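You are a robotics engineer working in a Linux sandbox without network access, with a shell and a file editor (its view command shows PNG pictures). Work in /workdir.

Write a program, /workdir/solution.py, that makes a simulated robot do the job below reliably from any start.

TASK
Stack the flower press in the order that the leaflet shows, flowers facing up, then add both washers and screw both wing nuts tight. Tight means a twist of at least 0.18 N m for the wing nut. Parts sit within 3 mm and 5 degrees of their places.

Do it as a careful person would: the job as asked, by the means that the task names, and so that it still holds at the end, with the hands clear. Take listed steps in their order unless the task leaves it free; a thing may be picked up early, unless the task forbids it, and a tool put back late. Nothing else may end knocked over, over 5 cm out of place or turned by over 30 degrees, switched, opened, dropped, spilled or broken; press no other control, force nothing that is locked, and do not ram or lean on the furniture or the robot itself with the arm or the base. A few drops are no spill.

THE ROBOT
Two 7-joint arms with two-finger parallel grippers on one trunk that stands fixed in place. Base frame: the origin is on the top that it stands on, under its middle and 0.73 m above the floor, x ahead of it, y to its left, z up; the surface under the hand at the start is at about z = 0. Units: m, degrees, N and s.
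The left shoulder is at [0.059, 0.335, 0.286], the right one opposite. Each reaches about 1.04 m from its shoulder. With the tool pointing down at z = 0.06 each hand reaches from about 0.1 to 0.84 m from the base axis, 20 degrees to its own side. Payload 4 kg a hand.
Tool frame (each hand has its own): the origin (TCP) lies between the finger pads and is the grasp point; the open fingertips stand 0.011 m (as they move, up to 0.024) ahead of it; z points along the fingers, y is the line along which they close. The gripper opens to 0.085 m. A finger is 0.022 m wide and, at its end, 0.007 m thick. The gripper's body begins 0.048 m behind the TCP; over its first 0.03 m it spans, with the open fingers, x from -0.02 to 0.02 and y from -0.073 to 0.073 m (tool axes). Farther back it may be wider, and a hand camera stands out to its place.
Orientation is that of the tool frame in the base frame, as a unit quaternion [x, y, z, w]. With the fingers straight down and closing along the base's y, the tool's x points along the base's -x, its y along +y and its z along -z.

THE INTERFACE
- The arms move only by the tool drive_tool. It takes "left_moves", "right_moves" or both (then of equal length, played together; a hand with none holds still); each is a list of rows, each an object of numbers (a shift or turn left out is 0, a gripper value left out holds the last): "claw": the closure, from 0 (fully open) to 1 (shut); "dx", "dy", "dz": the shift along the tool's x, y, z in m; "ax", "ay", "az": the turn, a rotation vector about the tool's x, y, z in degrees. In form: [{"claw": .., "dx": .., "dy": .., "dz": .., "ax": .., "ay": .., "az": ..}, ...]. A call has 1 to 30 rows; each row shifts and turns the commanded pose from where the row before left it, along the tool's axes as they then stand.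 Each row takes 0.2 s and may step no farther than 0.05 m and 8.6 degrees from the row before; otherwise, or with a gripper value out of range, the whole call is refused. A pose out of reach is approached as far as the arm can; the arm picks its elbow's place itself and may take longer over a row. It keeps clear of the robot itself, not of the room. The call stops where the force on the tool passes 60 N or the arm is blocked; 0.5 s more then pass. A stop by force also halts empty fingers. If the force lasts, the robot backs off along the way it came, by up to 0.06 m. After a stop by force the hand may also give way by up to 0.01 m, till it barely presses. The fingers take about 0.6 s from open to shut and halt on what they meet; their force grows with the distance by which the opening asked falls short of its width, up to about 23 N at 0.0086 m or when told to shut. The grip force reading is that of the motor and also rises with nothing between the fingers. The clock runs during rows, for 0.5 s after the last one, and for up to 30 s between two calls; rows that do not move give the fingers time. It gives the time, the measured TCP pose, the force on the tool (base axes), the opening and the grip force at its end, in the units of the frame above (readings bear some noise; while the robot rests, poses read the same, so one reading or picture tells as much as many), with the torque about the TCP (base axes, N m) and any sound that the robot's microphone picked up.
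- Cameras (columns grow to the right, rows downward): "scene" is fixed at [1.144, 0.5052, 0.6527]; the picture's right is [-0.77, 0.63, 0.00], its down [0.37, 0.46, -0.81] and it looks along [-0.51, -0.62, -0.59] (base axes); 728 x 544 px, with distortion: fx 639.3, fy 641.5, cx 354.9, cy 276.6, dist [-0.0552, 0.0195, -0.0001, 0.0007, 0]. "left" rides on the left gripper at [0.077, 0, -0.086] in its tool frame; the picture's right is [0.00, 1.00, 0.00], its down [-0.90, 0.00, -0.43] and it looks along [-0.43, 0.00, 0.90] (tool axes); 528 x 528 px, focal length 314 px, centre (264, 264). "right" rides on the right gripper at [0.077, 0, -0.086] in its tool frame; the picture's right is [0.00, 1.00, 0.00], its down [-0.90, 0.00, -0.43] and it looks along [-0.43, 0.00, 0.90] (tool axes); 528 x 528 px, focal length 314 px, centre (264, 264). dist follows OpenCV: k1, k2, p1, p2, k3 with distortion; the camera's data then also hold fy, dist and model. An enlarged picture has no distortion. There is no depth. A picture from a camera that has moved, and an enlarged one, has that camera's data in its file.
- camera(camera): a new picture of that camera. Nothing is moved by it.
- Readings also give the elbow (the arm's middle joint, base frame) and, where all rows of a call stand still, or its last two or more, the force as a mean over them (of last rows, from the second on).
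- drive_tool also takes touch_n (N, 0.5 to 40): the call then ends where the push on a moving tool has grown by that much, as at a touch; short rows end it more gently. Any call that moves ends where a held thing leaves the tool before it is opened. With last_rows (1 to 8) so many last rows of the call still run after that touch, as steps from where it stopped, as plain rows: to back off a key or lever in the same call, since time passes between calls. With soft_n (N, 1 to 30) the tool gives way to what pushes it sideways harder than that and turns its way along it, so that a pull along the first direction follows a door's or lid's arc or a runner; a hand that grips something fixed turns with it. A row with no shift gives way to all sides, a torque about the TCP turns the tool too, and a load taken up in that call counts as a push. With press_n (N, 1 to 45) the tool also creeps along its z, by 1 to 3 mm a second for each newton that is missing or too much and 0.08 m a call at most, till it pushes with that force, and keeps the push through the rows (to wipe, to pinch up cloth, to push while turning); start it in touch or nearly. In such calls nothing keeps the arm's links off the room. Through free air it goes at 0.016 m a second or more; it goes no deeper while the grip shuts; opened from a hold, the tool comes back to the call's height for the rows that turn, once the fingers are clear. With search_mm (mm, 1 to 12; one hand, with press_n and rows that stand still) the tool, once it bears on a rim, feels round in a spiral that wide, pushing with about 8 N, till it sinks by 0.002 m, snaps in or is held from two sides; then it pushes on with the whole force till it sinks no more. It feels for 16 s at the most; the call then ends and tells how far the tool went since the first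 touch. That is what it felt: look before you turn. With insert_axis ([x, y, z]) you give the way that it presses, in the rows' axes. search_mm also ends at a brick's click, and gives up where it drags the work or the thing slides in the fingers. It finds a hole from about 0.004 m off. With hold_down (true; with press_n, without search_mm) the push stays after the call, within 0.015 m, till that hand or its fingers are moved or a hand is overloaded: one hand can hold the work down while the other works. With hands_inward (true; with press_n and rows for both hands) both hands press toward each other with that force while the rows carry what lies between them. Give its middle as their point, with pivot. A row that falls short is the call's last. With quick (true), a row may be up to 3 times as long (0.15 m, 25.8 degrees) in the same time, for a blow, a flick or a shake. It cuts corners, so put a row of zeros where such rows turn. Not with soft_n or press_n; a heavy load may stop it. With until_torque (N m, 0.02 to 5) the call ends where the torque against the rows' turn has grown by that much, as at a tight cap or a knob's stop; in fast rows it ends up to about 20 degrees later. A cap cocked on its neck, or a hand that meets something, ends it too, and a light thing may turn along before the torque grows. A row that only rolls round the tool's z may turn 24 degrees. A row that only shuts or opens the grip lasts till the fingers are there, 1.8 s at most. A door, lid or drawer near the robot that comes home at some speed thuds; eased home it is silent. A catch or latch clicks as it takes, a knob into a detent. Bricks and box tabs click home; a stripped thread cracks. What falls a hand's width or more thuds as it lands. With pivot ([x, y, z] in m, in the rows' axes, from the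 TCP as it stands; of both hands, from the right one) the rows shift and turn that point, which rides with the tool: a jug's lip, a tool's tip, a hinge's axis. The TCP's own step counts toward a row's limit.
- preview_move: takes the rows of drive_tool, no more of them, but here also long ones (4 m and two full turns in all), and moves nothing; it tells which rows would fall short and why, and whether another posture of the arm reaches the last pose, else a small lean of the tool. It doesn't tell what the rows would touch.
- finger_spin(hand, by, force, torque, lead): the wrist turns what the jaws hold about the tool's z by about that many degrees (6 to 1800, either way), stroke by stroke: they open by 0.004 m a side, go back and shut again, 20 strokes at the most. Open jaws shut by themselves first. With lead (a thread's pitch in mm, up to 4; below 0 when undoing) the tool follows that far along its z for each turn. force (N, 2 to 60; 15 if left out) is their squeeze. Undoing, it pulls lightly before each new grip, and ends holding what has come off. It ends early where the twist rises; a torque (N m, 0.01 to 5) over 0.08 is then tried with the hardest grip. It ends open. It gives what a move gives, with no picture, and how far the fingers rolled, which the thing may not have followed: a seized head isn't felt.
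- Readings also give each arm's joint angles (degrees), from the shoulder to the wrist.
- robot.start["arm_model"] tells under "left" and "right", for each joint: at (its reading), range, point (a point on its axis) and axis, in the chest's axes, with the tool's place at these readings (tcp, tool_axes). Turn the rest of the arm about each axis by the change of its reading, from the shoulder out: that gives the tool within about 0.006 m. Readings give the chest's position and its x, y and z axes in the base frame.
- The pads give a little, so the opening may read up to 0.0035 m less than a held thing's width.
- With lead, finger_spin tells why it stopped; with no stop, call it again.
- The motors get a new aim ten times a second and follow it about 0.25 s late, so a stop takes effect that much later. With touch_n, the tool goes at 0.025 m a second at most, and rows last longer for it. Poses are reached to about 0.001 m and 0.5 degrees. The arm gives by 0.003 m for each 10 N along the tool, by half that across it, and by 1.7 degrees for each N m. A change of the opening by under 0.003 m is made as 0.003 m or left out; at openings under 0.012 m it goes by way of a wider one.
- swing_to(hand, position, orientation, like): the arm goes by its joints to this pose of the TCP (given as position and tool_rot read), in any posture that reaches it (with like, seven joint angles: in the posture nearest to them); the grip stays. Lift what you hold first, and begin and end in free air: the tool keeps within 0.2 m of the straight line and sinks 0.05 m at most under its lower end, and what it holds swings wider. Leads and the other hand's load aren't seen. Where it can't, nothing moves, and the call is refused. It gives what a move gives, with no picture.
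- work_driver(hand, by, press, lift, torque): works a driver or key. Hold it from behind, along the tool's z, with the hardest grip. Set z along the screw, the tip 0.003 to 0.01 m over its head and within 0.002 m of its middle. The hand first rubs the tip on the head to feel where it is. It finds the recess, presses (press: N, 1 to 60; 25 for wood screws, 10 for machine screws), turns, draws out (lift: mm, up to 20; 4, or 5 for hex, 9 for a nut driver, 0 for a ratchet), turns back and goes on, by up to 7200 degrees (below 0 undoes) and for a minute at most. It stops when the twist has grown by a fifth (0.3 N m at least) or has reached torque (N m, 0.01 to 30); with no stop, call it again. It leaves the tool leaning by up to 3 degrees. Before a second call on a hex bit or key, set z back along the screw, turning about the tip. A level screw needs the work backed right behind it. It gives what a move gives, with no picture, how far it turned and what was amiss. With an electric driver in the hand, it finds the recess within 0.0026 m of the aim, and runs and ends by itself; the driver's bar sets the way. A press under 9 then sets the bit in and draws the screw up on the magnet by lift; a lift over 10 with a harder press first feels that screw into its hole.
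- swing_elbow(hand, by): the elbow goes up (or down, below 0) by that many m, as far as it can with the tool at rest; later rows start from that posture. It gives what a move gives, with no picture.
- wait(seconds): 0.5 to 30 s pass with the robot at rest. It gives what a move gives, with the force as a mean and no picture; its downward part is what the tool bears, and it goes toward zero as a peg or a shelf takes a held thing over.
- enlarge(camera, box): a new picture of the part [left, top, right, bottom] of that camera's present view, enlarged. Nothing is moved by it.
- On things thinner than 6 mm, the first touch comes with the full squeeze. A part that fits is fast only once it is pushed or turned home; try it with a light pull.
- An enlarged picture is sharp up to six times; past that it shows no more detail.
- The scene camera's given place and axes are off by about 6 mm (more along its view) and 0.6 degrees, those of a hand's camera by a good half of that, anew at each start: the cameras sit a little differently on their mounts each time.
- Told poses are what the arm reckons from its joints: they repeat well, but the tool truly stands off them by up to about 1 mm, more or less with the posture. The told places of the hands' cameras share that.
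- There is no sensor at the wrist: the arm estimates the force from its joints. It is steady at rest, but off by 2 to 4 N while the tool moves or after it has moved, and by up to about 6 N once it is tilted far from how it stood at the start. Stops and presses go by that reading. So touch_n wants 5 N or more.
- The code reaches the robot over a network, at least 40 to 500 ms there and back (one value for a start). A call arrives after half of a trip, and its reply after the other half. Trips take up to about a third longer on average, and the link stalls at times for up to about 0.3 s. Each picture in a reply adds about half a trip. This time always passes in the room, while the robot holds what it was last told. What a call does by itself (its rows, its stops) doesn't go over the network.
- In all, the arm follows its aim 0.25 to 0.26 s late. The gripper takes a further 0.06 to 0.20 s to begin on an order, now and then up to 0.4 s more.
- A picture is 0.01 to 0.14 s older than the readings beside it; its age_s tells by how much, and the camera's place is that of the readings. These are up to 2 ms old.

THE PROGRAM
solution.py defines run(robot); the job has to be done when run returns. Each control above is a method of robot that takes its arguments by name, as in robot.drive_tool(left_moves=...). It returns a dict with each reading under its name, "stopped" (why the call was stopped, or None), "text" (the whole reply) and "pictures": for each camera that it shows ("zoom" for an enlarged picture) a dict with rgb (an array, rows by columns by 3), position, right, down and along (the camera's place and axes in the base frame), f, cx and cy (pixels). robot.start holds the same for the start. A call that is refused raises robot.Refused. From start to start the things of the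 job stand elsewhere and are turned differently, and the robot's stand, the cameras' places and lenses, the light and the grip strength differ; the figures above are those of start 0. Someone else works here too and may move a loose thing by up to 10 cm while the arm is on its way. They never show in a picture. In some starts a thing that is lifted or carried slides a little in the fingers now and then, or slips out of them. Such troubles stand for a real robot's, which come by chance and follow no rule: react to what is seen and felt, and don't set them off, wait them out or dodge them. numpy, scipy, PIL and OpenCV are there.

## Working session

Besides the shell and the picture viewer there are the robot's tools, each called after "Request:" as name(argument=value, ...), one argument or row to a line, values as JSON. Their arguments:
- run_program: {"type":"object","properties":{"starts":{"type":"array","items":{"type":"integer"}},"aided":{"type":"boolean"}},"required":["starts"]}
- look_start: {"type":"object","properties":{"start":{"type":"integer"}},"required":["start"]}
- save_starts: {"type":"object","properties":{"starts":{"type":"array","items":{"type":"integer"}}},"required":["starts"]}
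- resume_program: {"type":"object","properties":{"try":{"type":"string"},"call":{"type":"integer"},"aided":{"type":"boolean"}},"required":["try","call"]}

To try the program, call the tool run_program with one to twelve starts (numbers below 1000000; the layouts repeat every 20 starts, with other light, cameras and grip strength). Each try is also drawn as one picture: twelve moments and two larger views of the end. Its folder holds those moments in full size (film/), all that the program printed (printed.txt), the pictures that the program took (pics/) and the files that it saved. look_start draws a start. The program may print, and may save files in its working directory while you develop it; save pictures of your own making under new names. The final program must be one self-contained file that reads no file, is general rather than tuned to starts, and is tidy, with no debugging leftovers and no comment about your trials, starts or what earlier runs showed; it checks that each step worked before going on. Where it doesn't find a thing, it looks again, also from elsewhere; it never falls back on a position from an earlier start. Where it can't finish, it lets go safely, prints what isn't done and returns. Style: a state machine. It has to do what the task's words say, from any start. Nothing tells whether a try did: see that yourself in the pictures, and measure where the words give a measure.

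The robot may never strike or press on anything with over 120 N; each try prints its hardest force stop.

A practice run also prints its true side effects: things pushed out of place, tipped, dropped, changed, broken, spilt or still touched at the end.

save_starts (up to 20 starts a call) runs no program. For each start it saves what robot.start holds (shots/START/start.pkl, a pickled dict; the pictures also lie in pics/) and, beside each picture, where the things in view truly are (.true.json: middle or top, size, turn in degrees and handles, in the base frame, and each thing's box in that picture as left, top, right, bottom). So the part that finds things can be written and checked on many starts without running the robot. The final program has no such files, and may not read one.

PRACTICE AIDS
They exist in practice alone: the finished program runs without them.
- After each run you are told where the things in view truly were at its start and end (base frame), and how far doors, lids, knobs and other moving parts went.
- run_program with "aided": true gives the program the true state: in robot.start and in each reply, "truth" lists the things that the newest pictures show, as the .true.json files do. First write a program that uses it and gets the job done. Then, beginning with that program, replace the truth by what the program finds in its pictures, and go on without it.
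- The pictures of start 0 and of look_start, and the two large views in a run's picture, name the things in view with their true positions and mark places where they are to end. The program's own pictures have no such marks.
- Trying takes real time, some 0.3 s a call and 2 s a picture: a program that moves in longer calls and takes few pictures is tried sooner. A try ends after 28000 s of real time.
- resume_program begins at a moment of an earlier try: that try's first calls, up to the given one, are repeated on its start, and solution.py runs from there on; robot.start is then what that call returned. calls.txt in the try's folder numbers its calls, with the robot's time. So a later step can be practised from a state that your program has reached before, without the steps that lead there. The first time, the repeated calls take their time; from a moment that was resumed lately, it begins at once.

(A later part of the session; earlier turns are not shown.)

```bash
cd /workdir && sed -n 1,430p dev/p5*.py
```

```text
# ---------------------------------------------------------------- grips

LEANS = (0, 10, -10, 20, -18, 28, 36, 44)
PLATE_OPENING = 0.070
WASHER_OPENING = 0.034
NUT_OPENING = 0.042
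HUB_OPENING = 0.028
HUB_WIDTHS = (0.011, 0.0148)


@dataclass
class Plan:
    """One way for an arm to do a step: the poses that it has to take, and what comes after it."""
    arm: Arm
    poses: list
    opening: float
    cost: float = 0.0
    part: Part = None
    then: object = None


def pose_for(in_hand, goal):
    """The pose that brings a frame which rides with the tool as near as can be to a goal frame."""
    azimuth, lean = pose_of(goal @ invert(in_hand))[3:]
    return pose_with(in_hand[:3, 3], goal[:3, 3], azimuth, lean)


def lean_to_level(in_hand):
    """The lean at which the z axis of a frame that rides with the tool points up."""
    return float(np.degrees(np.arctan2(in_hand[0, 2], -in_hand[2, 2])))


def over(pose):
    return raised(pose, max(CARRY_Z, pose[2] + 0.06))


def pinch(place, lowest, width, azimuth, lean=0.0):
    """The pose that brings the fingertips, closed to a width, to a place but no lower than a height."""
    z = max(place[2], lowest + 0.009 * abs(np.sin(np.radians(lean))))
    return pose_with((0, 0, fingertip_reach(width)), at_height(place, z), azimuth, lean)


def lowest_fingertip(pose, width):
    return apply(tool_frame(pose), box_corners((-0.009, 0.009), [0], [fingertip_reach(width)]))[:, 2].min()


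def finger_prints(pose, opening, width):
    """Points that the fingertips sweep as they close from an opening to a width."""
    ys = np.linspace(width / 2 + 0.003, opening / 2 + 0.007, 4)
    return apply(tool_frame(pose), box_corners(np.linspace(-0.011, 0.011, 5), [*ys, *-ys], [fingertip_reach(width)]))


def plate_grip(plate, floor, azimuth, lean, offset=0.0, overhang=0.0045):
    """The pose in which the fingertips take a plate by its long edges and reach a little below it."""
    thickness = THICKNESS[plate.kind]
    spare = np.clip(plate.centre[2] - thickness - floor - 0.0045, -0.0005, 0.0025)
    place = apply(plate.frame, (offset, 0, -min(thickness + overhang, 0.0095)))
    return pinch(place, floor + spare, PLATE_SIZE[1], azimuth, lean)


def press_viewpoints(centre, azimuth, lean, asides=(0.07, -0.07), depths=(0.10, 0.085)):
    """Poses from which the camera sees both bolts past the fingers and what they hold."""
    poses = np.array([pose_with((0.045 + 0.0005 * min(lean, 0), aside, depth), at_height(centre, BOLT_TOP_Z), azimuth, lean)
                      for aside in asides for depth in depths])
    poses[:, 2] = np.maximum(poses[:, 2], CARRY_Z)
    return poses


def bolt_poses(top, point_in_tool, azimuth, lean):
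    """The pose from which a held point and a bolt's top are both seen, and the one that joins them."""
    viewpoint = pose_with(np.add(point_in_tool, (0.028, 0, 0)), top + 0.02 * UP, azimuth, lean)
    return [raised(viewpoint, max(viewpoint[2], CARRY_Z)), pose_with(point_in_tool, top, azimuth, lean)]


# ---------------------------------------------------------------- the job

STROKE_STEP = 22.5
HOLDING_FORCE = 28.0
TIGHT_OPENING = 0.0155
MOST_SETBACKS = 10
MOST_STATES = 120


class Job:
    """The state machine. Each state is a method that does one thing, checks it, and gives the next state."""

    def __init__(self, robot):
        self.robot, self.room = robot, Room()
        self.arms = [Arm(robot, side, self.room) for side in ("left", "right")]
        self.arm, self.to_calibrate = self.arms[1], list(self.arms)
        self.overview = None
        self.steps, self.done = [], 0
        self.loose, self.false_leads, self.vacated, self.nutted = [], [], [], set()
        self.search_places = [0.0, 0.22, -0.22]
        self.mishap, self.press_in_doubt = None, False
        self.setbacks = self.states_run = 0
        self.random, self.whim = np.random.default_rng(0), np.zeros(4)

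    def run(self, state):
        while state is not None:
            note_state(self, state)
            try:
                state = state()
            except (Setback, self.robot.Refused) as setback:
                print(f"Setback: {setback}.")
                self.setbacks += 1
                self.whim = self.random.normal(0.0, 0.1 * min(self.setbacks, 3), 4)
                state = self.recover
            self.states_run += 1
            if state is not None and (self.setbacks > MOST_SETBACKS or self.states_run > MOST_STATES):
                state = self.finish

    # -- progress: a step is a kind of part and, for washers and nuts, the bolt (1 or -1) that it goes on

    @property
    def wanted(self):
        return self.steps[self.done][0]

    @property
    def end(self):
        return self.steps[self.done][1]

    @property
    def stacked(self):
        return ["base"] + [kind for kind, _ in self.steps[:self.done] if kind in KIT]

    @property
    def bolt(self):
        return bolt_top(self.room.press, self.end)

    @property
    def seat(self):
        """Height of a washer's top on the lid, where a nut comes to rest."""
        return self.room.stack_top + WASHER_THICKNESS

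    def step_done(self):
        self.room.stack_top += THICKNESS.get(self.wanted, 0.0)
        self.press_in_doubt = self.wanted == "nut"
        self.done += 1
        self.setbacks = self.states_run = 0
        self.mishap, self.false_leads, self.whim = None, [], np.zeros(4)
        note('STEP DONE', self.done, dump(self))
        return self.next_step

    # -- choosing and moving

    def best(self, plans, least_ease=-0.3):
        """The plan that an arm takes best, and its merit. After a setback a whim favours other ways than before."""
        best, best_merit = None, -np.inf
        for plan in sorted(plans, key=lambda plan: plan.cost):
            azimuth, lean = plan.poses[0][3:]
            cost = plan.cost + self.whim @ (plan.arm.outward, *heading(azimuth)[:2], lean / 30)
            cost += 0.06 * (plan.arm is not self.arm) + abs(wrap(azimuth - plan.arm.pose[3])) / 4000
            if 0.7 - cost > best_merit:
                ease = plan.arm.ease(plan.poses, plan.opening).min()
                merit = min(ease, 0.7) - cost - 3.0 * (ease < 0)
                if ease > least_ease and merit > best_merit:
                    best, best_merit = plan, merit
        return best, best_merit

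    def choose(self, plans):
        plan, merit = self.best(plans)
        if plan is None:
            raise Setback("no arm can get there")
        note('plan', plan.arm.side, plan.poses[0], merit)
        return plan

    def go(self, plan):
        """Take a plan's first pose, with the other arm out of the way."""
        self.arm = plan.arm
        for other in self.arms:
            if other is not self.arm or other.is_twisted():
                other.park()
        self.arm.travel(plan.poses[0], None if self.arm.load else plan.opening)
        return plan

    def look_over(self, spot):
        """A picture of the ground around a spot."""
        across, middle = bearing(self.room.board[:3, 1]), self.room.board[:3, 3]
        plans = [Plan(arm, [pose_with((0, 0, 0.25), at_height(spot + pull * (middle - spot), BOARD_Z), across + turn, lean)],
                      FULL_OPENING, abs(wrap(turn, 180)) / 200 + lean / 100 + 2 * pull)
                 for arm, turn, lean, pull in itertools.product(self.arms, range(0, 360, 30), (0, 12, 25), (0, 0.25, 0.5))]
        return self.go(self.choose(plans)).arm.look()

    # -- keeping track of the parts

    def in_stock(self):
        return [part for part in self.loose if part.kind == self.wanted]

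    def cover_of(self, plate):
        return next((other for other in self.loose
                     if other is not plate and other.kind == plate.under and plate.overlap(other, 0.004)[0] > 0), None)

    def stack_overlap(self, plate):
        return plate.overlap(Part("base", self.room.press), 0.01)[0]

    def plates_in(self, view, spot, size):
        levels = (0.018, 0.027) + ((0.011, 0.04, 0.055, 0.07, 0.085) if self.setbacks else ())
        return [plate for plate in measure_plates(view, spot, size, levels, self.room.board)
                if plate.kind != "base" and not (plate.kind == self.stacked[-1] and self.stack_overlap(plate) > 0.7)]

    def small_parts_in(self, view, spot, size):
        """Loose washers or nuts, whichever are wanted, on the board and on the lid."""
        finder, z = (find_nuts, BOARD_Z) if self.wanted == "nut" else (find_washers, RAIL_Z)
        stack, *posts = self.room.press_bodies()
        found = finder(view.without(stack, *posts), level_frame(at_height(spot, z), 0.0), (size, size))
        if not self.setbacks:
            return [part for part in found if board_margin(self.room.board, part.centre) > 0]
        on_lid = finder(view, self.room.on_press(self.room.stack_top), PLATE_SIZE)
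        return found + [part for part in on_lid if min(gap(part.centre, bolt_top(self.room.press, end)) for end in (1, -1)) > 0.011]

    def take_stock(self, view, spot, size):
        """Note the loose parts of the sort now wanted that a picture shows around a spot."""
        found = (self.plates_in if self.wanted in KIT else self.small_parts_in)(view, spot, size)
        found = [part for part in found if all(gap(part.centre, lead) > 0.02 for lead in self.false_leads)]
        for part in found:
            part.view = view
        self.loose = found + [old for old in self.loose
                              if not any(new.kind == old.kind and gap(new.centre, old.centre) < 0.02 for new in found)]
        note('stock', stock_text(found))
        return found

    def approach(self, plan, tolerance):
        """Go over a part and look at it again; gives it as it lies now, or None if it is no longer there."""
        old = self.go(plan).part
        self.loose.remove(old)
        for part in self.take_stock(self.arm.look(), old.centre, 0.26):
            if part.kind == old.kind and gap(part.centre, old.centre) < tolerance:
                return part
        self.mishap = old.centre
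        return None

    def dismiss(self, part):
        """What did not stand a close look is passed over until a search finds nothing else."""
        self.loose.remove(part)
        self.false_leads.append(part.centre)
        return self.next_step

    def ground_around(self, part):
        """How much room there is at points beside a part, as a function."""
        if part.view is None:
            return self.room.to_press
        ground = Ground(part.view.without(part.corners(0.002), *self.room.press_bodies()), self.room.board)
        return lambda points: np.minimum(ground.clearance(points), self.room.to_press(points) - 0.003)

    def pick_up(self, part, least, most):
        self.arm.grasp(part, least, most)
        self.loose.remove(part)
        self.arm.lift()

    def update_load(self, zoom, frame, support):
        """Note how a small part sits in the hand. Its height there is taken as known until something goes amiss."""
        load = self.arm.load
        note('in hand', slip_text(zoom.tool @ load.frame, frame), support)
        if support < 0.6:
            raise Setback(f"the {load.part.kind} cannot be made out in the hand")
        frame = zoom.settle(frame, (zoom.tool @ load.frame)[2, 3], 0.0 if self.setbacks % 2 else 0.002)
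        load.frame = invert(zoom.tool) @ frame
        return frame

    def sight_bolts(self, view):
        """Update the press's place from both bolts; gives the sightings (view, end, pixel)."""
        sightings, tops, radius = [], [], 0.02 if self.arm.mount is None else 0.01
        for end in (1, -1):
            guess = bolt_top(self.room.press, end)
            zoom = self.arm.look_closely(guess, radius + 0.006)
            tops.append(find_bolt(zoom, guess, radius) if view.sees(guess)[0] else None)
            if tops[-1] is None:
                raise Setback("the bolts are not in sight")
            sightings.append((zoom, end, zoom.project(tops[-1])))
        if abs(gap(*tops) - 2 * HOLE_X) > (0.01 if self.arm.mount is None else 0.0025):
            raise Setback("what was seen are not the two bolts")
        note('bolts', (press_between(tops) - self.room.press)[:2, 3] * 1000, gap(*tops) * 1000, bearing(tops[0] - tops[1]))
        self.room.press = press_between(tops)
        return sightings

    def sight_bolt(self, zoom):
        """Update the place of the bolt now worked on; False if the picture does not show its top."""
        top = find_bolt(zoom, self.bolt, 0.009)
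        if top is not None:
            note('bolt', (top - self.bolt)[:2] * 1000)
            self.room.press = translated(self.room.press, top - self.bolt)
        return top is not None

    # -- states: getting ready

    def next_step(self):
        if not self.steps:
            return self.find_workplace
        if self.done == len(self.steps):
            return self.finish
        if self.to_calibrate or self.press_in_doubt:
            return self.locate_press
        if self.wanted == "nut" and self.end in self.nutted:
            return self.revisit_press
        if not self.in_stock():
            return self.search
        return {"washer": self.take_washer, "nut": self.take_nut}.get(self.wanted, self.take_plate)

    def find_workplace(self):
        """Find the board and the leaflet from the fixed camera or, failing that, from a raised hand."""
        for arm in self.arms:
            arm.park(swing=True)
        if self.setbacks % 3 == 2:
            self.arm.travel(np.array([0.5, 0.1 * self.arm.outward, 0.4, 0.0, 15.0]))
            self.overview = self.arm.look()
        else:
            self.overview = View(self.robot.camera(camera="scene")["pictures"]["scene"])
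        self.room.board = find_board(self.overview)
        self.room.leaflet = find_leaflet(self.overview, self.room.board)
        if self.setbacks % 3 == 1:
            corners = apply(leaflet_sheet(self.room.leaflet), rectangle_outline(LEAFLET_SIZE)[0])
            zoom = self.robot.enlarge(camera="scene", box=box_around(self.overview, corners, 0.02))["pictures"]["zoom"]
            self.plan_steps(read_order(View(zoom), self.room.leaflet))
            return self.next_step
        return self.read_leaflet

    def read_leaflet(self):
        """Read the leaflet from close by, and correct by its place what was found from afar."""
        leaflet = self.room.leaflet
        plans = [Plan(arm, [np.array([*apply(leaflet, (0, 0.065, z)), bearing(-leaflet[:3, 1]), lean])], FULL_OPENING, abs(lean) / 50)
                 for arm, z, lean in itertools.product(self.arms, (0.37, 0.4), (0, -8, 8))]
        view = self.go(self.choose(plans)).arm.look()
        leaflet, support = fit_leaflet(view, leaflet, (0.03, 0.03, 0.004, 0.005, 0.005, 0.03), (0.04, 0.025, 0.012, 0.004))
        note('leaflet', (leaflet - self.room.leaflet)[:3, 3] * 1000, leaflet[:3, 3], bearing(leaflet[:3, 0]), support)
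        if support < 0.7:
            raise Setback("the leaflet is not in sight")
        order = read_order(view, leaflet)
        seen, _ = fit_leaflet(self.overview, self.room.leaflet, (0.03, 0.03, 0.03, 0.012, 0.012, 0.012), (0.005, 0.003))
        self.overview.mount = invert(self.overview.told) @ leaflet @ invert(seen) @ self.overview.frame
        self.room.board, self.room.leaflet = find_board(self.overview), leaflet
        note('board', self.room.board[:3, 3], bearing(self.room.board[:3, 0]), order)
        self.plan_steps(order)
        return self.next_step

    def plan_steps(self, order):
        """The first nut comes up again at the end, since tightening the second may have eased it."""
        self.steps = [(kind, 0) for kind in order] + [("washer", 1), ("washer", -1), ("nut", 1), ("nut", -1), ("nut", 1)]

    def locate_press(self):
        """Find the press by the plate that is on top of it."""
        known = self.room.board if self.room.press is None else self.room.press
        view = self.look_over(known[:3, 3])
        tops = [plate for plate in measure_plates(view, known[:3, 3], 0.45, [self.room.stack_top], self.room.board)
                if plate.kind == self.stacked[-1]
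                and abs(plate.centre[2] - self.room.stack_top) < (0.009 if self.arm.mount is None else 0.004)]
        if tops:
            top, yaw = min(tops, key=lambda plate: gap(plate.centre, known[:3, 3])), bearing(known[:3, 0])
            self.room.press = level_frame(at_height(top.centre, BOARD_Z), yaw + wrap(top.yaw - yaw, 180))
            note('press', top.centre, top.yaw)
        if self.room.press is not None:
            self.take_stock(view, known[:3, 3], 0.5)
            if self.wanted in KIT and any(self.stack_overlap(plate) > 0 for plate in self.in_stock()) and not self.to_calibrate:
                return self.take_plate
        if not tops:
            raise Setback("the press is not in sight")
        self.press_in_doubt = False
        return self.calibrate if self.to_calibrate else self.revisit_press if self.setbacks else self.next_step

    def calibrate(self):
        """Find where a hand's camera sits by looking at the bolts from several sides."""
        arm = self.arm if self.arm in self.to_calibrate else self.to_calibrate[0]
        centre, along = self.room.press[:3, 3], bearing(self.room.press[:3, 0])
        plans = []
        for turn, depth in zip((0, 90, 180, 270), 2 * (0.11, 0.07)):
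            plans.append(self.best([Plan(arm, press_viewpoints(centre, along + turn + slack, lean, [0.0], [depth]), FULL_OPENING,
                                         abs(lean) / 100 + abs(slack) / 400)
                                    for slack in (0, 25, -25) for lean in LEANS], 0.0)[0])
        plans = sorted(filter(None, plans), key=lambda plan: arm.posture(plan.poses[0])[0][6])
        if len(plans) >= 2 and self.setbacks < MOST_SETBACKS - 3:
            sightings = []
            for plan in plans[::1 if arm.read("joint angles")[6] < 0 else -1]:
                sightings += self.sight_bolts(self.go(plan).arm.look())
            mount, press, miss = fit_mount(sightings, self.room.press)
            note('calibrated', arm.side, mount[:3, 3] * 1000, np.degrees(cv2.Rodrigues(mount[:3, :3])[0].ravel()), miss * 1000, len(sightings), press[:2, 3], bearing(press[:3, 0]))
            if miss > 0.001:
                raise Setback("the sightings of the bolts do not agree")
            arm.mount, self.room.press = mount, press
        self.to_calibrate.remove(arm)
        return self.calibrate if self.to_calibrate else self.next_step

    def search(self):
        """Look over the board, part by part, until the wanted part is found."""
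        aside = (0.0, 0.0, -0.13, 0.1)[self.setbacks % 4]
        for look in range(0 if self.mishap is not None else 1, 4):
            if look:
                self.search_places.append(self.search_places.pop(0))
            spot = apply(self.room.board, (self.search_places[0] * (1 + 3 * abs(aside)), aside, 0)) if look else self.mishap
            self.take_stock(self.look_over(spot), spot, 0.5)
            self.mishap = None
            if self.in_stock():
                return self.next_step
        self.false_leads.clear()
        lid = next((part for part in self.loose if part.kind == "lid"), None)
        if lid is None or self.setbacks % 3:
            raise Setback(f"no {self.wanted} is in sight")
        self.loose.append(Part(self.wanted, translated(lid.frame, -THICKNESS["lid"] * UP), under="lid"))
        return self.take_plate

    # -- states: the plates

    def stack_goals(self, kind):
        """Where a plate goes on the press, as (frame, cost); the prints are all to point one way."""
        top = self.room.stack_top + THICKNESS[kind]
        either_way = kind == "spacer" or not set(self.stacked) & set(FLOWERS)
        return [(self.room.on_press(top), 0.0), (self.room.on_press(top, 180.0), 0.0 if either_way else 2.0)]

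    def rail_goals(self, kind):
        """Free places on the rails, as (frame, cost); best are those from which the press is easily reached."""
        goals = []
        for place in self.vacated:
            plate = Part(kind, translated(place, THICKNESS[kind] * UP))
            if not any(other.kind in KIT and plate.overlap(other, 0.02)[0] > 0 for other in self.loose):
                for turn in (0.0, 180.0):
                    turned = Part(kind, plate.frame @ level_frame(0 * UP, turn))
                    goals.append((turned.frame, min(0.7 - self.best(self.stacking_plans(turned))[1], 6.0)))
        return goals

    def carrying_plans(self, plate, goals, then):
        floor = self.room.floor_under(plate.centre)
        for arm, side, lean in itertools.product(self.arms, (0, 180), LEANS):
            grip = plate_grip(plate, floor, plate.yaw + side, lean)
            for goal, cost in goals:
                laid = pose_for(invert(tool_frame(grip)) @ plate.frame, goal)
                yield Plan(arm, [over(grip), grip, moved(laid, 0.005 * UP), raised(laid, CARRY_Z)], PLATE_OPENING,
                           cost + abs(lean) / 60 + 0.1 * (lean < 0), plate, then)

    def stacking_plans(self, plate):
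        """A plate that lies on or against the press goes before others of its kind."""
        for plan in self.carrying_plans(plate, self.stack_goals(plate.kind), self.thread_plate):
```

```bash
cd /workdir && sed -n 430,840p dev/p5*.py; cat dev/dbg.py
```

```text
        for plan in self.carrying_plans(plate, self.stack_goals(plate.kind), self.thread_plate):
            if plan.arm.mount is not None:
                viewpoints = press_viewpoints(self.room.press[:3, 3], *plan.poses[2][3:])
                plan.poses.append(viewpoints[plan.arm.ease(viewpoints, PLATE_OPENING).argmax()])
                plan.cost += 0.5 * max(1.7 - plate.score, 0.0) - 5.0 * (self.stack_overlap(plate) > 0)
                yield plan

    def take_plate(self):
        """Take the next plate, or first one that lies on it; one that is far from the press is laid nearer."""
        plans = [plan for plate in self.in_stock() if not self.cover_of(plate) for plan in self.stacking_plans(plate)]
        if self.best(plans)[1] < -1.0:
            for plate in self.in_stock():
                plate = self.cover_of(plate) or plate
                plans += self.carrying_plans(plate, [(goal, cost + 1.0) for goal, cost in self.rail_goals(plate.kind)], self.put_down)
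        plan = self.choose(plans)
        plate = self.approach(plan, 0.015)
        if plate is None or self.cover_of(plate) or abs(wrap(plate.yaw - plan.part.yaw, 180)) > 15:
            return self.next_step
        arm, floor, room_at = self.arm, self.room.floor_under(plate.centre), self.ground_around(plate)
        azimuth, lean = plan.poses[1][3] + wrap(plate.yaw - plan.poses[1][3], 180), plan.poses[1][4]
        grips = [plate_grip(plate, floor, azimuth, lean, offset) for offset in (0.0, 0.012, -0.012, 0.024, -0.024)]
        clear = [grip for grip in grips if room_at(finger_prints(grip, PLATE_OPENING, PLATE_SIZE[1])).min() > 0.001]
        grip = clear[0] if clear else plate_grip(plate, floor, azimuth, lean, overhang=0.0)
        note('grip', grip, len(clear), gap(grip, grips[0]))
        arm.move(moved(grip, 0.022 * UP))
        if not arm.move(grip, touch_n=6):
            arm.move(moved(arm.pose, 0.0035 * UP))
        if abs(plate.centre[2] - THICKNESS[plate.kind] - RAIL_Z) < 0.002 and tilt_of(plate.frame) < 2.5:
            self.vacated.append(level_frame(at_height(plate.centre, RAIL_Z), plate.yaw))
        self.pick_up(plate, PLATE_SIZE[1] - 0.004, PLATE_SIZE[1] + 0.002)
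        return plan.then

    def thread_plate(self):
        """Measure the bolts and the plate in the hand from one place, then lower the plate over the bolts."""
        arm, load, room = self.arm, self.arm.load, self.room
        thickness, spread = THICKNESS[self.wanted], (0.006, 0.002, 0.004, 0.03, 0.1, 0.03)
        plans = []
        for goal, cost in self.stack_goals(self.wanted):
            laid = pose_for(load.frame, goal)
            plans += [Plan(arm, [viewpoint, moved(laid, 0.005 * UP), raised(laid, CARRY_Z)], PLATE_OPENING, cost)
                      for viewpoint in press_viewpoints(room.press[:3, 3], *laid[3:])]
        view = self.go(self.choose(plans)).arm.look()
        self.sight_bolts(view)
        frame = find_held_plate(view, view.tool @ load.frame, spread)
        holes = [hole for hole in apply(frame, [(HOLE_X, 0, 0), (-HOLE_X, 0, 0)]) if view.sees(hole)[0]]
        frame, support = fit_plate(view, frame, spread, [arm.look_closely(hole, 0.012) for hole in holes])
        note('in hand', slip_text(view.tool @ load.frame, frame), support)
        if support < 0.7:
            raise Setback(f"the {self.wanted} cannot be made out in the hand")
        load.frame = invert(view.tool) @ frame
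        turn = 0.0 if frame[:3, 0] @ room.press[:3, 0] > 0 else 180.0
        above = pose_for(load.frame, room.on_press(BOLT_TOP_Z + thickness + 0.002, turn))
        aim = arm.close_in(above)
        free = arm.move(moved(aim, -0.007 * UP), touch_n=6)
        view = arm.look()
        frame, support = fit_plate(view, view.tool @ load.frame, spread)
        note('entered', slip_text(view.tool @ load.frame, frame), support)
        load.frame = invert(view.tool) @ frame
        if not free or apply(frame, [(HOLE_X, 0, -thickness), (-HOLE_X, 0, -thickness)])[:, 2].max() > BOLT_TOP_Z - 0.0018:
            raise Setback(f"the {self.wanted} did not go over the bolts")
        tips = lowest_fingertip(above, PLATE_SIZE[1])
        arm.move(moved(above, (room.stack_top + 0.001 - min(tips, BOLT_TOP_Z + 0.001)) * UP), touch_n=6)
        rep(arm, 'down')
        arm.release(PLATE_OPENING, CARRY_Z + 0.012)
        return self.check_stack

    def check_stack(self):
        """Tell from the top of the stack whether the next plate is on it."""
        view, room = self.arm.look(), self.room
        for kind, z in ((self.wanted, room.stack_top + THICKNESS[self.wanted]), (self.stacked[-1], room.stack_top)):
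            frame, support = fit_plate(view, room.on_press(z), (0.003, 0.003, 0.005, 0.03, 0.05, 0.03))
            seen, turn = name_plate(view, frame, board_colour_in(view, room.board))
            note('top', kind, seen, turn, slip_text(room.on_press(z), frame), support)
            if seen != kind or support < 0.6 or tilt_of(frame) > 2.5 or np.linalg.norm((frame - room.on_press(z))[:3, 3]) > 0.004:
                continue
            if kind != self.wanted:
                return self.search
            if kind in FLOWERS and not set(self.stacked) & set(FLOWERS):
                room.press = room.on_press(BOARD_Z, turn)
            return self.step_done()
        self.setbacks += 1
        return self.locate_press

    # -- states: the washers

    def washer_plans(self, washer, arms):
        floor, room_at = self.room.floor_under(washer.centre), self.ground_around(washer)
        for arm, lean in itertools.product(arms, (0, 10, -10, 20, 30)):
            at_bolt = self.best([Plan(arm, bolt_poses(self.bolt, 0.019 * UP, azimuth, lean), WASHER_OPENING)
                                 for azimuth in range(0, 360, 45)], 0.05)[0]
            for azimuth in range(0, 360, 10) if at_bolt and arm.mount is not None else ():
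                grip = pinch(washer.centre - 0.005 * UP, floor - 0.0005, 2 * WASHER_RADIUS, azimuth, lean)
                room = room_at(finger_prints(grip, WASHER_OPENING, 2 * WASHER_RADIUS))
                cost = abs(lean) / 60 + 2.0 * (room < 0.001).any() + np.maximum(1 - room / 0.008, 0).mean() * 4
                yield Plan(arm, [over(grip), grip], WASHER_OPENING, cost - washer.score, washer)

    def take_washer(self):
        washer = self.approach(self.choose([plan for part in self.in_stock() for plan in self.washer_plans(part, self.arms)]), 0.015)
        if washer is None:
            return self.next_step
        arm = self.arm
        zoom = arm.look_closely(washer.centre, 0.02)
        place, score = seek(zoom, WASHER_OUTLINE, washer.centre, 0.006, 0.00015)
        washer.frame, support = fit_washer(zoom, level_frame(place, 0.0), (0.004, 0.004, 0.008, 0.03, 0.03))
        for support_z in (RAIL_Z, self.room.floor_under(washer.centre)):
            washer.frame = zoom.settle(washer.frame, support_z + WASHER_THICKNESS, 0.003)
        note('washer', place, score, washer.centre, tilt_of(washer.frame), support)
        if support < 0.6:
            return self.dismiss(washer)
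        grip = self.go(self.choose(self.washer_plans(washer, [arm]))).poses[1]
        aim = arm.close_in(moved(grip, 0.008 * UP), (0.012, 0.0))
        if not arm.move(moved(aim, -0.008 * UP), touch_n=6):
            arm.move(moved(arm.pose, 0.001 * UP))
        washer.frame = level_frame(washer.centre, grip[3])
        self.pick_up(washer, 2 * WASHER_RADIUS - 0.0035, 2 * WASHER_RADIUS + 0.0015)
        return self.thread_washer

    def fit_held_washer(self, zoom):
        load = self.arm.load
        place, _ = seek(zoom, WASHER_OUTLINE, apply(zoom.tool, load.frame[:3, 3]), 0.006, 0.00015)
        fits = [fit_washer(zoom, frame, (0.003, 0.001, 0.003, 0.05, 0.15))
                for frame in (zoom.tool @ load.frame, rigid((zoom.tool @ load.frame)[:3, :3], place))]
        return self.update_load(zoom, *max(fits, key=lambda fit: fit[1]))

    def thread_washer(self):
        arm, load = self.arm, self.arm.load
        viewpoint = self.go(self.choose([Plan(arm, bolt_poses(self.bolt, load.frame[:3, 3], azimuth, arm.pose[4]), WASHER_OPENING)
                                         for azimuth in arm.pose[3] + np.arange(0, 360, 15)])).poses[0]
        zoom = arm.look_closely([self.bolt, apply(arm.frame, load.frame[:3, 3])], 0.014)
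        if not self.sight_bolt(zoom):
            raise Setback("the bolt is not in sight")
        self.fit_held_washer(zoom)
        lean = viewpoint[4] + np.clip(lean_to_level(load.frame) - viewpoint[4], -15, 15)
        aim = arm.close_in(pose_with(load.frame[:3, 3], self.bolt + (WASHER_THICKNESS + 0.002) * UP, viewpoint[3], lean),
                           (0.008, 0.004, 0.0))
        depth = np.clip(lowest_fingertip(arm.pose, 2 * WASHER_RADIUS) - self.room.stack_top - 0.0005, 0.006, 0.009)
        arm.move(moved(aim, -depth * UP), touch_n=5)
        rep(arm, 'entered')
        frame = self.fit_held_washer(arm.look_closely(apply(arm.frame, load.frame[:3, 3]), 0.014))
        if gap(frame[:3, 3], self.bolt) > 0.0025 or frame[2, 3] > BOLT_TOP_Z - 0.0005:
            raise Setback("the washer did not go over the bolt")
        arm.release(WASHER_OPENING, CARRY_Z)
        arm.move(viewpoint)
        return self.check_washer

    def check_washer(self):
        zoom = self.arm.look_closely(self.bolt - 0.005 * UP, 0.02)
        if not self.sight_bolt(zoom):
            self.setbacks += 1
            return self.locate_press
        place, score = seek(zoom, ring_outline(WASHER_RADIUS), at_height(self.bolt, self.seat), 0.004, 0.00015)
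        note('washer on the lid', (place - self.bolt)[:2] * 1000, score)
        if score > 0.5 and gap(place, self.bolt) < 0.002:
            return self.step_done()
        self.setbacks += 1
        return self.search

    # -- states: the wing nuts

    def stroke_plans(self, arm, azimuths, sweeps=(180.0,)):
        """Ways to turn the nut on the bolt: the poses are one above it, then those of a stroke."""
        place = at_height(self.bolt, self.seat + 0.0025)
        for azimuth, sweep in itertools.product(azimuths, sweeps) if arm.mount is not None else ():
            poses = [pinch(place, 0.0, 2 * HUB_RADIUS, azimuth - turn) for turn in np.arange(0.0, sweep + 1, STROKE_STEP)]
            yield Plan(arm, [raised(poses[0], CARRY_Z + 0.006), *poses], NUT_OPENING, (180 - sweep) / 60)

    def nut_plans(self, nut):
        """Ways to lift a nut that stands, to stand up one that lies, or to move one to where there is room for that."""
        floor, room_at, corners = self.room.floor_under(nut.centre), self.ground_around(nut), nut.corners()
        axis, standing = heading(bearing(nut.frame[:3, 2])), tilt_of(nut.frame) < 15
        landing = nut.centre - np.outer((0.008, 0.018, 0.028), axis)
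        room_to_stand = floor == BOARD_Z and min(room_at(landing).min(), board_margin(self.room.board, landing).min() - 0.008) > 0.008

        def plan(arm, grip, opening, width, cost, then):
            tight = room_at(finger_prints(grip, opening, width)) < 0.002
            return Plan(arm, [over(grip), grip], opening, cost + 2.5 * tight.any() + 4 * tight.mean() - nut.score, nut, then)

        for arm in self.arms:
            can_screw = self.best(self.stroke_plans(arm, range(0, 360, 20)), 0.0)[0] is not None
            for turn in (0, 180):
                if standing and can_screw:
                    grip = pinch(at_height(nut.centre, floor + 0.003), 0.0, 2 * HUB_RADIUS, nut.yaw + turn)
                    yield plan(arm, grip, HUB_OPENING, 2 * HUB_RADIUS, 0.0, self.lift_nut)
                elif not standing and room_to_stand:
                    place = at_height(apply(nut.frame, WING_TIP * UP) - 0.008 * axis, floor + 0.0012)
                    grip = pinch(place, 0.0, 2 * WING_RADIUS, bearing(axis) + turn)
                    yield plan(arm, grip, NUT_OPENING, 2 * HUB_RADIUS, 0.0 if can_screw else 0.3, self.stand_nut)
            for turn, lean in itertools.product(range(0, 360, 15), (0, 15, -15)):
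                extent = (corners - nut.centre) @ heading(nut.yaw + turn + 90)
                place = at_height(nut.centre + heading(nut.yaw + turn + 90) * (extent.min() + extent.max()) / 2, 0.0)
                grip = pinch(place, floor + 0.001, np.ptp(extent), nut.yaw + turn, lean)
                cost = 1.2 + 0.5 * abs(np.sin(np.radians(2 * turn))) + abs(lean) / 50
                yield plan(arm, grip, np.ptp(extent) + 0.009, np.ptp(extent), cost, self.shift_nut)

    def take_nut(self):
        """Measure a loose nut from close by and bring the open fingers down beside it."""
        nut = self.approach(self.choose([plan for part in self.in_stock() for plan in self.nut_plans(part)]), 0.035)
        if nut is None:
            return self.next_step
        arm, floor = self.arm, self.room.floor_under(nut.centre)
        frame, support = measure_nut(arm.look_closely(nut.centre, 0.03), at_height(nut.centre, floor))
        note('nut', nut_middle(frame), bearing(frame[:3, 0]), tilt_of(frame), frame[2, 0], support)
        if support < 0.6:
            return self.dismiss(nut)
        nut.frame = frame
        plan = self.choose(self.nut_plans(nut))
        if plan.arm is not arm:
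            return self.take_nut
        grip = self.go(plan).poses[1]
        aim = arm.close_in(moved(grip, 0.02 * UP), (0.006, 0.0))
        if not arm.move(moved(aim, -0.02 * UP), touch_n=5):
            if arm.pose[2] > grip[2] + 0.004:
                raise Setback("the fingers met something beside the nut")
            arm.move(moved(arm.pose, 0.001 * UP))
        self.loose.sort(key=lambda part: part is not nut)
        return plan.then

    def stand_nut(self):
        """Fingers that close slowly on the wings of a lying nut wedge it up onto its hub."""
        arm, grip = self.arm, pose_of(self.arm.aim)
        arm.play(arm.rows_open(0.034, 0.030, 0.026, 0.022, 0.018))
        arm.move(moved(grip, 0.005 * UP))
        arm.play(arm.rows_open(0.0))
        rep(arm, 'wedged')
        arm.play(arm.rows_open(0.017))
        arm.release(NUT_OPENING, CARRY_Z)
        return self.take_nut

    def shift_nut(self):
        self.pick_up(self.loose[0], 0.002, 2 * WING_RADIUS + 0.003)
        return self.put_down

    def lift_nut(self):
        self.pick_up(self.loose[0], *HUB_WIDTHS)
        return self.start_nut

    def start_nut(self):
        """Set the nut on the bolt and turn it half a turn about its own axis under a light push."""
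        arm, load = self.arm, self.arm.load
        plans = list(self.stroke_plans(arm, range(0, 360, 10)))
        for plan in plans:
            plan.poses[0] = bolt_poses(self.bolt, load.frame[:3, 3], plan.poses[0][3], 0.0)[0] + (0, 0, 0.006, 0, 0)
        azimuth = self.go(self.choose(plans)).poses[0][3]
        if not self.sight_bolt(arm.look_closely(self.bolt, 0.014)):
            raise Setback("the bolt is not in sight")
        zoom = arm.look_closely(nut_middle(arm.frame @ load.frame), 0.02)
        self.update_load(zoom, *find_held_nut(zoom, load.frame))
        if abs(lean_to_level(load.frame)) > 5 or abs(load.frame[0, 3]) > 0.006:
            return self.put_down
        foot = load.frame[:3, 3]
        aim = arm.close_in(pose_with(foot, self.bolt + 0.002 * UP, azimuth), (0.008, 0.004, 0.0))
        arm.move(moved(aim, -0.01 * UP), touch_n=5)
        place = at_height(apply(tool_frame(aim), foot), apply(arm.frame, foot)[2])
        note('nut on the bolt', (place - self.bolt) * 1000)
        if place[2] > BOLT_TOP_Z - 0.001:
            raise Setback("the nut did not go onto the bolt")
        arm.play(arm.rows_to(*[pose_with(foot, place - 0.004 * UP, azimuth - turn) for turn in range(0, 181, 30)]))
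        rep(arm, 'started')
        arm.load = None
        self.leave_nut(raised(aim, CARRY_Z + 0.006))
        return self.screw_nut

    def leave_nut(self, start):
        """Take the push off the nut, open, and turn back to where the stroke began."""
        arm = self.arm
        turned = (start[3] - pose_of(arm.aim)[3] + 45) % 360 - 45
        rows = arm.rows_relax() + arm.rows_open(NUT_OPENING)
        arm.play(rows + arm.rows_to(raised(pose_of(arm.aim), start[2])) + arm.rows_roll(-turned))

    def stroke(self, poses, near_seat):
        """Turn the nut by its hub, pushing down so that the press stays put; True once it is tight.

        A tight nut stands still and its wings prise the fingers apart. That takes about 0.4 N m,
        well over the 0.18 N m asked for, and it also limits the twist.
        """
        arm, tight = self.arm, False
        arm.play(arm.rows_to(poses[0]) + arm.rows_open(0.0))
        if not HUB_WIDTHS[0] < arm.opening < HUB_WIDTHS[1]:
            raise Setback("the fingers missed the nut's hub")
        if not near_seat:
            arm.play(arm.rows_advance(0.008) + arm.rows_roll(poses[0][3] - poses[-1][3]))
        for _ in poses[1:] if near_seat else ():
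            arm.bear_down(HOLDING_FORCE)
            tight = arm.play(arm.rows_roll(STROKE_STEP)) and arm.opening > TIGHT_OPENING
            note(stroke_text(arm))
            if tight:
                arm.play(arm.rows_roll(-STROKE_STEP))
                break
        note('stroke', stroke_text(arm))
        self.leave_nut(poses[0])
        return tight

    def sight_nut_on_bolt(self):
        """The frame of the nut on the bolt now worked on, or None."""
        nut = find_nut_on_bolt(self.arm.look_closely(self.bolt, 0.03), self.bolt, self.seat)
        if nut is not None:
            note('nut on bolt', (nut[:3, 3] - at_height(self.bolt, self.seat)) * 1000, bearing(nut[:3, 0]), tilt_of(nut))
            self.room.press = translated(self.room.press, at_height(nut[:3, 3] - self.bolt, 0.0))
            self.room.post_radius, self.room.post_top = WING_RADIUS, self.seat + NUT_HEIGHT
            self.nutted.add(self.end)
        return nut

    def screw_nut(self):
        """See how high the nut still stands and give it a few strokes, in small steps near its seat."""
        arm, nut = self.arm, self.sight_nut_on_bolt()
        if nut is None:
            self.nutted.discard(self.end)
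            self.setbacks += 1
            return self.search if self.sight_bolt(arm.look_closely(self.bolt, 0.014)) else self.locate_press
        wings = bearing(nut[:3, 0])
        poses = self.go(self.choose(self.stroke_plans(arm, (wings, wings + 180), (180.0, 135.0, 90.0)))).poses
        free_strokes = int((nut[2, 3] - self.seat - 0.0007) / (THREAD_PITCH / 2))
        for _ in range(np.clip(free_strokes, 1, 4) if poses[1][3] - poses[-1][3] > 179 else 1):
            tight = self.stroke(poses[1:], free_strokes < 1)
        arm.move(poses[0])
        return self.check_nut if tight else self.screw_nut

    def check_nut(self):
        nut = self.sight_nut_on_bolt()
        if nut is None or nut[2, 3] > self.seat + 0.0015:
            raise Setback("the nut is not down on its washer")
        return self.step_done()

    # -- states: setting things right

    def ground_goals(self, nut):
        """Places with room all round for a nut, as (frame, cost)."""
        spots = at_height(nut.centre, BOARD_Z) + box_corners(*2 * [np.arange(-0.16, 0.17, 0.01)], [0.0])
        room = np.minimum(self.ground_around(nut)(spots), board_margin(self.room.board, spots) - 0.01)
        room = np.minimum(room, self.room.to_press(spots) - 0.02)
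        seen = np.all([nut.view.sees(spots + 0.025 * heading(angle)) for angle in (0, 90, 180, 270)], axis=0)
        costs = 60 * np.maximum(0.042 - room, 0) + 2 * np.linalg.norm(spots - self.room.press[:3, 3], axis=1) + 1.0 * ~seen
        lifted = translated(nut.frame, -at_height(nut.centre, self.room.floor_under(nut.centre)))
        return [(level_frame(spots[k], turn) @ lifted, costs[k]) for k in np.argsort(costs)[:60:3] for turn in range(0, 360, 45)]

    def put_down(self):
        """Lay down what the hand holds: a plate on free rails, a nut on bare board, a washer where it was."""
        arm, load = self.arm, self.arm.load
        kind, opening = load.part.kind, min(arm.opening + 0.014, FULL_OPENING)
        goals = self.ground_goals(load.part) if kind == "nut" else self.rail_goals(kind) if kind in KIT else []
        plans = []
        for goal, cost in [*goals, (load.part.frame, 8.0)]:
            pose = pose_for(load.frame, goal)
            plans.append(Plan(arm, [raised(pose, max(pose[2] + 0.02, CARRY_Z)), pose], opening, cost, Part(kind, goal)))
        plan = self.go(self.choose(plans))
        arm.move(moved(plan.poses[1], 0.012 * UP))
        arm.move(moved(plan.poses[1], -0.003 * UP), touch_n=5)
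        rep(arm, 'put down')
        arm.release(opening, CARRY_Z)
        self.loose.append(plan.part)
        return self.next_step

    def revisit_press(self):
        """Go to where the present step's place on the press can be checked."""
        along = bearing(self.room.press[:3, 0])
        if self.wanted == "nut":
            self.go(self.choose([plan for arm in self.arms for plan in self.stroke_plans(arm, range(0, 360, 20), (180.0, 90.0))]))
            return self.screw_nut
        if self.wanted == "washer":
            self.go(self.choose([Plan(arm, bolt_poses(self.bolt, 0.02 * UP, azimuth, lean)[:1], FULL_OPENING, abs(lean) / 60)
                                 for arm, azimuth, lean in itertools.product(self.arms, range(0, 360, 30), LEANS) if arm.mount is not None]))
            return self.check_washer
        self.go(self.choose([Plan(arm, press_viewpoints(self.room.press[:3, 3], along + turn, lean, [0.0], [0.09]), FULL_OPENING, abs(lean) / 60)
                             for arm, turn, lean in itertools.product(self.arms, range(0, 360, 45), LEANS) if arm.mount is not None]))
        return self.check_stack

    def recover(self):
        """After a setback: try again with what the hand holds or lay it down; with an empty hand, look afresh."""
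        arm = self.arm
        if arm.load is not None:
            arm.rise()
            kind = arm.load.part.kind
            if kind != self.wanted or arm.mount is None or self.setbacks % 3 == 0 or kind == "nut" and arm.opening > HUB_WIDTHS[1]:
                self.press_in_doubt = True
                return self.put_down
            return {"washer": self.thread_washer, "nut": self.start_nut}.get(kind, self.thread_plate)
        self.mishap = arm.pose[:3]
        arm.release(min(arm.opening + 0.014, FULL_OPENING), CARRY_Z)
        if self.to_calibrate or self.press_in_doubt or self.done == len(self.steps):
            return self.next_step
        return self.revisit_press

    def finish(self):
        """Leave the hands empty and clear, and say what is not done."""
        tidying = [self.put_down] if self.arm.load else []
        tidying += [lambda: self.arm.release(min(self.arm.opening + 0.014, FULL_OPENING), CARRY_Z), *[arm.park for arm in self.arms]]
        for tidy in tidying:
            try:
                tidy()
            except (Setback, self.robot.Refused) as setback:
                print(f"Setback: {setback}.")
        if not self.steps:
            print("Not done: the leaflet could not be read, so nothing is assembled.")
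        elif self.done < len(self.steps):
            print("Not done:", ", ".join(f"tighten nut {1 + (end < 0)}" if kind == "nut" else f"add {kind}"
                                         for kind, end in dict.fromkeys(self.steps[self.done:])))
        else:
            print("The press is stacked and both wing nuts are tight.")


def run(robot):
    job = Job(robot)
    job.run(job.next_step)
# dev only
import pickle,time
np.set_printoptions(precision=4,suppress=True,linewidth=200)
def rep(a,tag=''):
    p=a.pose
    print('    ',tag,a.side[0],'p',(p[:3]*1000).round(1),p[3:].round(1),'err',((a.frame-a.aim)[:3,3]*1000).round(1),'F',a.read('ft_force'),'w',a.opening,(a.reading['stopped'] or '')[:90],a.reading.get('sound') or '',flush=True)
def note(*a): print('    ',*[np.round(x,3) if isinstance(x,(float,np.floating,np.ndarray)) else x for x in a],flush=True)
def note_state(job,state):
    if state.__name__!='next_step': print('>',state.__name__,job.steps[job.done] if job.done<len(job.steps) else '','t',getattr(job.robot,'clock',0),'n',getattr(job.robot,'n',0),'cpu %.0f'%time.process_time(),flush=True)
def slip_text(a,b):
    s=invert(a)@b
    return '%s %s'%((s[:3,3]*1000).round(1),np.degrees(cv2.Rodrigues(s[:3,:3])[0].ravel()).round(1))
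def stock_text(found): return ' | '.join('%s %.0f,%.0f,%.1f y%.0f t%.0f s%.2f%s'%(p.kind,*(p.centre*1000),p.yaw,tilt_of(p.frame),p.score,' under '+p.under if p.under else '') for p in found)
def posture_text(a):
    q=np.array(a.read('joint angles')); S=np.arange(-90,91,2.)
    s=S[np.argmin([np.linalg.norm(a.posture(a.pose,x)[1]-a.read('elbow')) for x in S])]
    return 'q %s %s swivel %d'%(a.side[0],q.round().astype(int).tolist(),s)
def stroke_text(a):
    T=[(t['centre'],t['yaw']) for t in a.reading.get('truth') or [] if ('nut' in t['name'] and t['centre'][2]>0.04 and gap(t['centre'],a.pose)<0.03) or 'base' in t['name']]
    return '%s az %.0f F %s Tz %.2f w %.1f %s %s'%((a.pose[:3]*1000).round(1),a.pose[3],a.read('ft_force'),a.read('torque')[2],a.opening*1000,T or '',a.reading.get('sound') or '')
_n=[0]; _shown=[]
def show(views,pts,frame,support=None): _shown[:]=[views,pts,frame,support]
def save_shown(name):
    views,pts,frame,support=_shown; ims=[]
    for v in views:
        im=np.clip(v.rgb*(0.6+0.4*v.clear[...,None]),0,255).astype(np.uint8)[:,:,::-1].copy()
        for i,u in enumerate(v.project(apply(frame,pts))):
            s=1 if support is None else support[i]
            if abs(u).max()<5000: cv2.circle(im,(int((u[0]-.5)*16),int((u[1]-.5)*16)),16,(0,255,0) if s==1 else (0,0,255) if s==0 else (255,0,0),-1,cv2.LINE_AA,4)
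        ims.append(im)
    cv2.imwrite(name,np.hstack(ims))
def truth_survey(job,truth):
    job.loose=[]
    for t in truth:
        n=t['name']; c=np.array(t['centre'])
        if 'leaflet' in n: job.room.leaflet=level_frame(at_height(c,0)+0.0965*heading(t['yaw']-90),t['yaw'])
        elif n=='press base': job.room.press=level_frame(at_height(c,BOARD_Z),t['yaw'])
        elif n=='washer': job.loose.append(Part('washer',level_frame(at_height(c,0.0166),0.)))
        elif n=='wing nut': job.loose.append(Part('nut',level_frame(at_height(c,BOARD_Z),t['yaw']-90)@NUT_LYING))
        else:
            k='spacer' if 'spacer' in n else 'lid' if 'lid' in n else n.split()[0]
            job.loose.append(Part(k,level_frame(at_height(c,t['foot_top_z'][0]+THICKNESS[k]),t['yaw'])))
    job.plan_steps(['spacer','fern','spacer','poppy','spacer','marigold','spacer','lavender','spacer','lid'])
def dump(job):
    if not hasattr(job.robot,'n'): return ''
    st={k:v for k,v in job.__dict__.items() if k not in('arms','room','robot','overview','arm','to_calibrate','loose','random')}
    st['loose']=[(p.kind,p.frame,p.score,p.under) for p in job.loose]
    arms=[{k:v for k,v in a.__dict__.items() if k not in('room','robot','lens','load')} for a in job.arms]
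    for a in arms: a['reading']={k:v for k,v in a['reading'].items() if k not in('pictures','text','truth','arm_model')}
    lens=[{k:v for k,v in a.lens.__dict__.items() if k not in('rgb','clear')} for a in job.arms]
    name='job%d.pkl'%job.robot.n
    pickle.dump((st,arms,job.room.__dict__,lens,job.arms.index(job.arm)),open(name,'wb'))
    return name
def restore(robot,name):
    st,arms,room,lens,active=pickle.load(open(name,'rb'))
    job=Job.__new__(Job); job.__dict__.update(st); job.robot=robot; job.room=Room(); job.room.__dict__.update(room)
    job.loose=[Part(*p) for p in st['loose']]; job.arms=[]; job.to_calibrate=[]; job.random=np.random.default_rng(0)
    for d,l in zip(arms,lens):
        a=Arm.__new__(Arm); a.__dict__.update(d); a.robot=robot; a.room=job.room; a.load=None; job.arms.append(a)
        a.lens=View.__new__(View); a.lens.__dict__.update(l)
    job.arm=job.arms[active]
    return job
class Counted:
    def __init__(s,r,n=0): s.r=r; s.n=n; s.start=r.start; s.Refused=r.Refused; s.clock=0
    def __getattr__(s,k):
        f=getattr(s.r,k)
        def g(**kw):
            s.n+=1; s.last=f(**kw); s.clock=s.last.get('clock',s.clock)
            if s.last.get('sound'): print('     SOUND',s.last['sound'])
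            return s.last
        return g
def run(robot):
    job=Job(Counted(robot)); job.run(job.next_step)
```

```bash
cd /workdir && cp -r dev dev_ctx6 && cat /tmp/plan.py; cat dev/lib.py; cat emb.sh; cat dev/ed.py
```

```text
exec(open('dev/lib.py').read())
_note=note
def note(*a): pass
for i in range(20):
    t0=time.process_time()
    job=layout(i)
    for a in job.arms: a.mount=np.eye(4)
    out=[]
    leaflet=job.room.leaflet
    plans = [Plan(arm, [np.array([*apply(leaflet, (0, 0.065, z)), bearing(-leaflet[:3, 1]), lean])], FULL_OPENING, abs(lean) / 50)
                 for arm, z, lean in itertools.product(job.arms, (0.37, 0.4), (0, -8, 8))]
    p,m=job.best(plans); out.append('leaf %s %.2f'%(p.arm.side[0] if p else '-',m))
    across, middle = bearing(job.room.board[:3, 1]), job.room.board[:3, 3]
    for s in (0,0.22,-0.22):
        spot=apply(job.room.board,(s,0,0))
        plans = [Plan(arm, [pose_with((0, 0, 0.25), at_height(spot + pull * (middle - spot), BOARD_Z), across + turn, lean)],
                      FULL_OPENING, abs(wrap(turn, 180)) / 200 + lean / 100 + 2 * pull)
                 for arm, turn, lean, pull in itertools.product(job.arms, range(0, 360, 30), (0, 12, 25), (0, 0.25, 0.5))]
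        p,m=job.best(plans); out.append('look %s %.2f'%(p.arm.side[0] if p else '-',m))
    centre, along = job.room.press[:3, 3], bearing(job.room.press[:3, 0])
    for arm in job.arms:
        plans=[]
        for turn, depth in zip((0, 90, 180, 270), 2 * (0.11, 0.07)):
            plans.append(job.best([Plan(arm, press_viewpoints(centre, along + turn + slack, lean, [0.0], [depth]), FULL_OPENING,
                                         abs(lean) / 100 + abs(slack) / 400)
                                    for slack in (0, 25, -25) for lean in LEANS], 0.0)[0])
        out.append('cal %s %d'%(arm.side[0],sum(p is not None for p in plans)))
    print(i,' '.join(out))
    out=[]
    for k,(kind,end) in enumerate(job.steps):
        job.done=k
        if kind in KIT:
            plans=[plan for plate in job.in_stock() for plan in job.stacking_plans(plate)]
            p,m=job.best(plans)
            out.append('%s %s %.2f l%d'%(kind[:3],p.arm.side[0] if p else '-',m,p.poses[0][4] if p else 0))
            if p: job.loose.remove(p.part); job.arm=p.arm
            job.room.stack_top+=THICKNESS[kind]
        elif kind=='washer':
            p,m=job.best([plan for part in job.in_stock() for plan in job.washer_plans(part, job.arms)])
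            out.append('%s %s %.2f l%d'%(kind[:3],p.arm.side[0] if p else '-',m,p.poses[0][4] if p else 0))
            if p: job.loose.remove(p.part)
        elif k<14:
            p,m=job.best([plan for part in job.in_stock() for plan in job.nut_plans(part)])
            out.append('%s %s %.2f %s'%(kind[:3],p.arm.side[0] if p else '-',m,p.then.__name__ if p else 0))
            if p: job.loose.remove(p.part)
            out.append(str([round(job.best(job.stroke_plans(a,range(0,360,10)))[1],2) for a in job.arms]))
    print('   ',' | '.join(out),'cpu %.1f'%(time.process_time()-t0))
import json,sys,glob,pickle,time,os
_d='/workdir/dev'
for _f in sorted(glob.glob(_d+'/p[0-9]*.py')): exec(compile(open(_f).read(),_f,'exec'))
np.set_printoptions(precision=4,suppress=True,linewidth=170)
sys.path.insert(0,_d+'/..')
from mont import mont
def load(f):
    d=json.load(open(f[:-4]+'.json')); d={k:(np.array(v) if isinstance(v,list) else v) for k,v in d.items()}
    d['rgb']=cv2.imread(f)[:,:,::-1].copy(); return d
def bgr(a): return np.clip(a,0,255).astype(np.uint8)[:,:,::-1].copy()
def draw(im,view,pts,col=(0,255,0),r=1):
    for u in view.project(np.asarray(pts)): 
        if abs(u).max()<5000: cv2.circle(im,(int((u[0]-.5)*16),int((u[1]-.5)*16)),r*16,col,-1,cv2.LINE_AA,4)
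def things(i):
    th={}
    for c in ['scene','left','right']:
        for x in json.load(open(f'shots/{i}/pics/000_{c}.true.json'))['things']: th[(x['name'],tuple(x.get('centre',[0])))]=x
    return list(th.values())
STARTS=sorted(int(f.split('/')[1]) for f in glob.glob('shots/*/start.pkl'))
exec(open(_d+'/dbg.py').read())
def layout(i):
    """offline Job for layout i, from the saved truth"""
    i=33 if i==13 else i
    class R: start=pickle.load(open(f'shots/{i}/start.pkl','rb'))
    job=Job(R); T=things(i)
    for k in STARTS:
        if k%20==i%20 and k!=i: T=T+[t for t in things(k) if not any(t['name']==u['name'] and gap(t.get('centre',[9,9]),u.get('centre',[0,0]))<0.01 for u in T)]
    truth_survey(job,[t for t in T if any(w in t['name'] for w in ('press','spacer','blotter','washer','nut')) and 'centre' in t])
    v=View(R.start['pictures']['scene']); job.room.board=find_board(v)
    if job.room.leaflet is None: job.room.leaflet=find_leaflet(v,job.room.board)
    return job
def terms(self,poses,opening=FULL_OPENING):
    import inspect
    poses = np.atleast_2d(poses)
    joints, elbow, wrist = self.posture(poses)
    slack = np.minimum(joints - self.limits[:, 0], self.limits[:, 1] - joints) - JOINT_MARGIN
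    spheres = hand_spheres(opening)
    hand = poses[:, None, :3] + np.einsum("nij,kj->nki", tool_axes(poses[:, 3], poses[:, 4]), spheres[:, :3])
    links = np.stack([a + t * (b - a) for a, b in ((self.shoulder, elbow), (elbow, wrist)) for t in np.linspace(0.25, 1, 6)], axis=1)
    for k in range(len(poses)):
        w=(self.room.to_work(hand[k])-spheres[:,3])[2:]
        print('   ',self.side[0],poses[k].round(3),'q',joints[k].round(),'slack %.0f'%slack[k].min(),'span %.3f'%np.linalg.norm(wrist[k]-self.shoulder),'work %.3f(%d)'%(w.min(),w.argmin()+2),'leaf %.3f'%(self.room.to_leaflet(hand[k])-spheres[:,3]).min(),'links %.3f'%np.minimum(self.room.to_work(links[k]),self.room.to_leaflet(links[k])).min(),'ease %.2f'%self.ease(poses[k],opening)[0])
#!/bin/bash
# emb.sh pickle -> dev/_emb.py
python - "$1" <<'P'
import sys,base64,zlib
b=base64.b64encode(zlib.compress(open(sys.argv[1],'rb').read())).decode()
open('/workdir/dev/_emb.py','w').write("import base64,zlib\nopen('emb.pkl','wb').write(zlib.decompress(base64.b64decode('%s')))\n"%b)
print(len(b))
P
def sub(f,a,b,n=1):
    s=open(f).read(); assert s.count(a)>=1,(f,a); assert n==0 or s.count(a)==n,(f,a,s.count(a)); open(f,'w').write(s.replace(a,b))
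p1,p2,p3,p4,p5=['dev/p1_geometry.py','dev/p2_vision.py','dev/p3_parts.py','dev/p4_arm.py','dev/p5_job.py']
```

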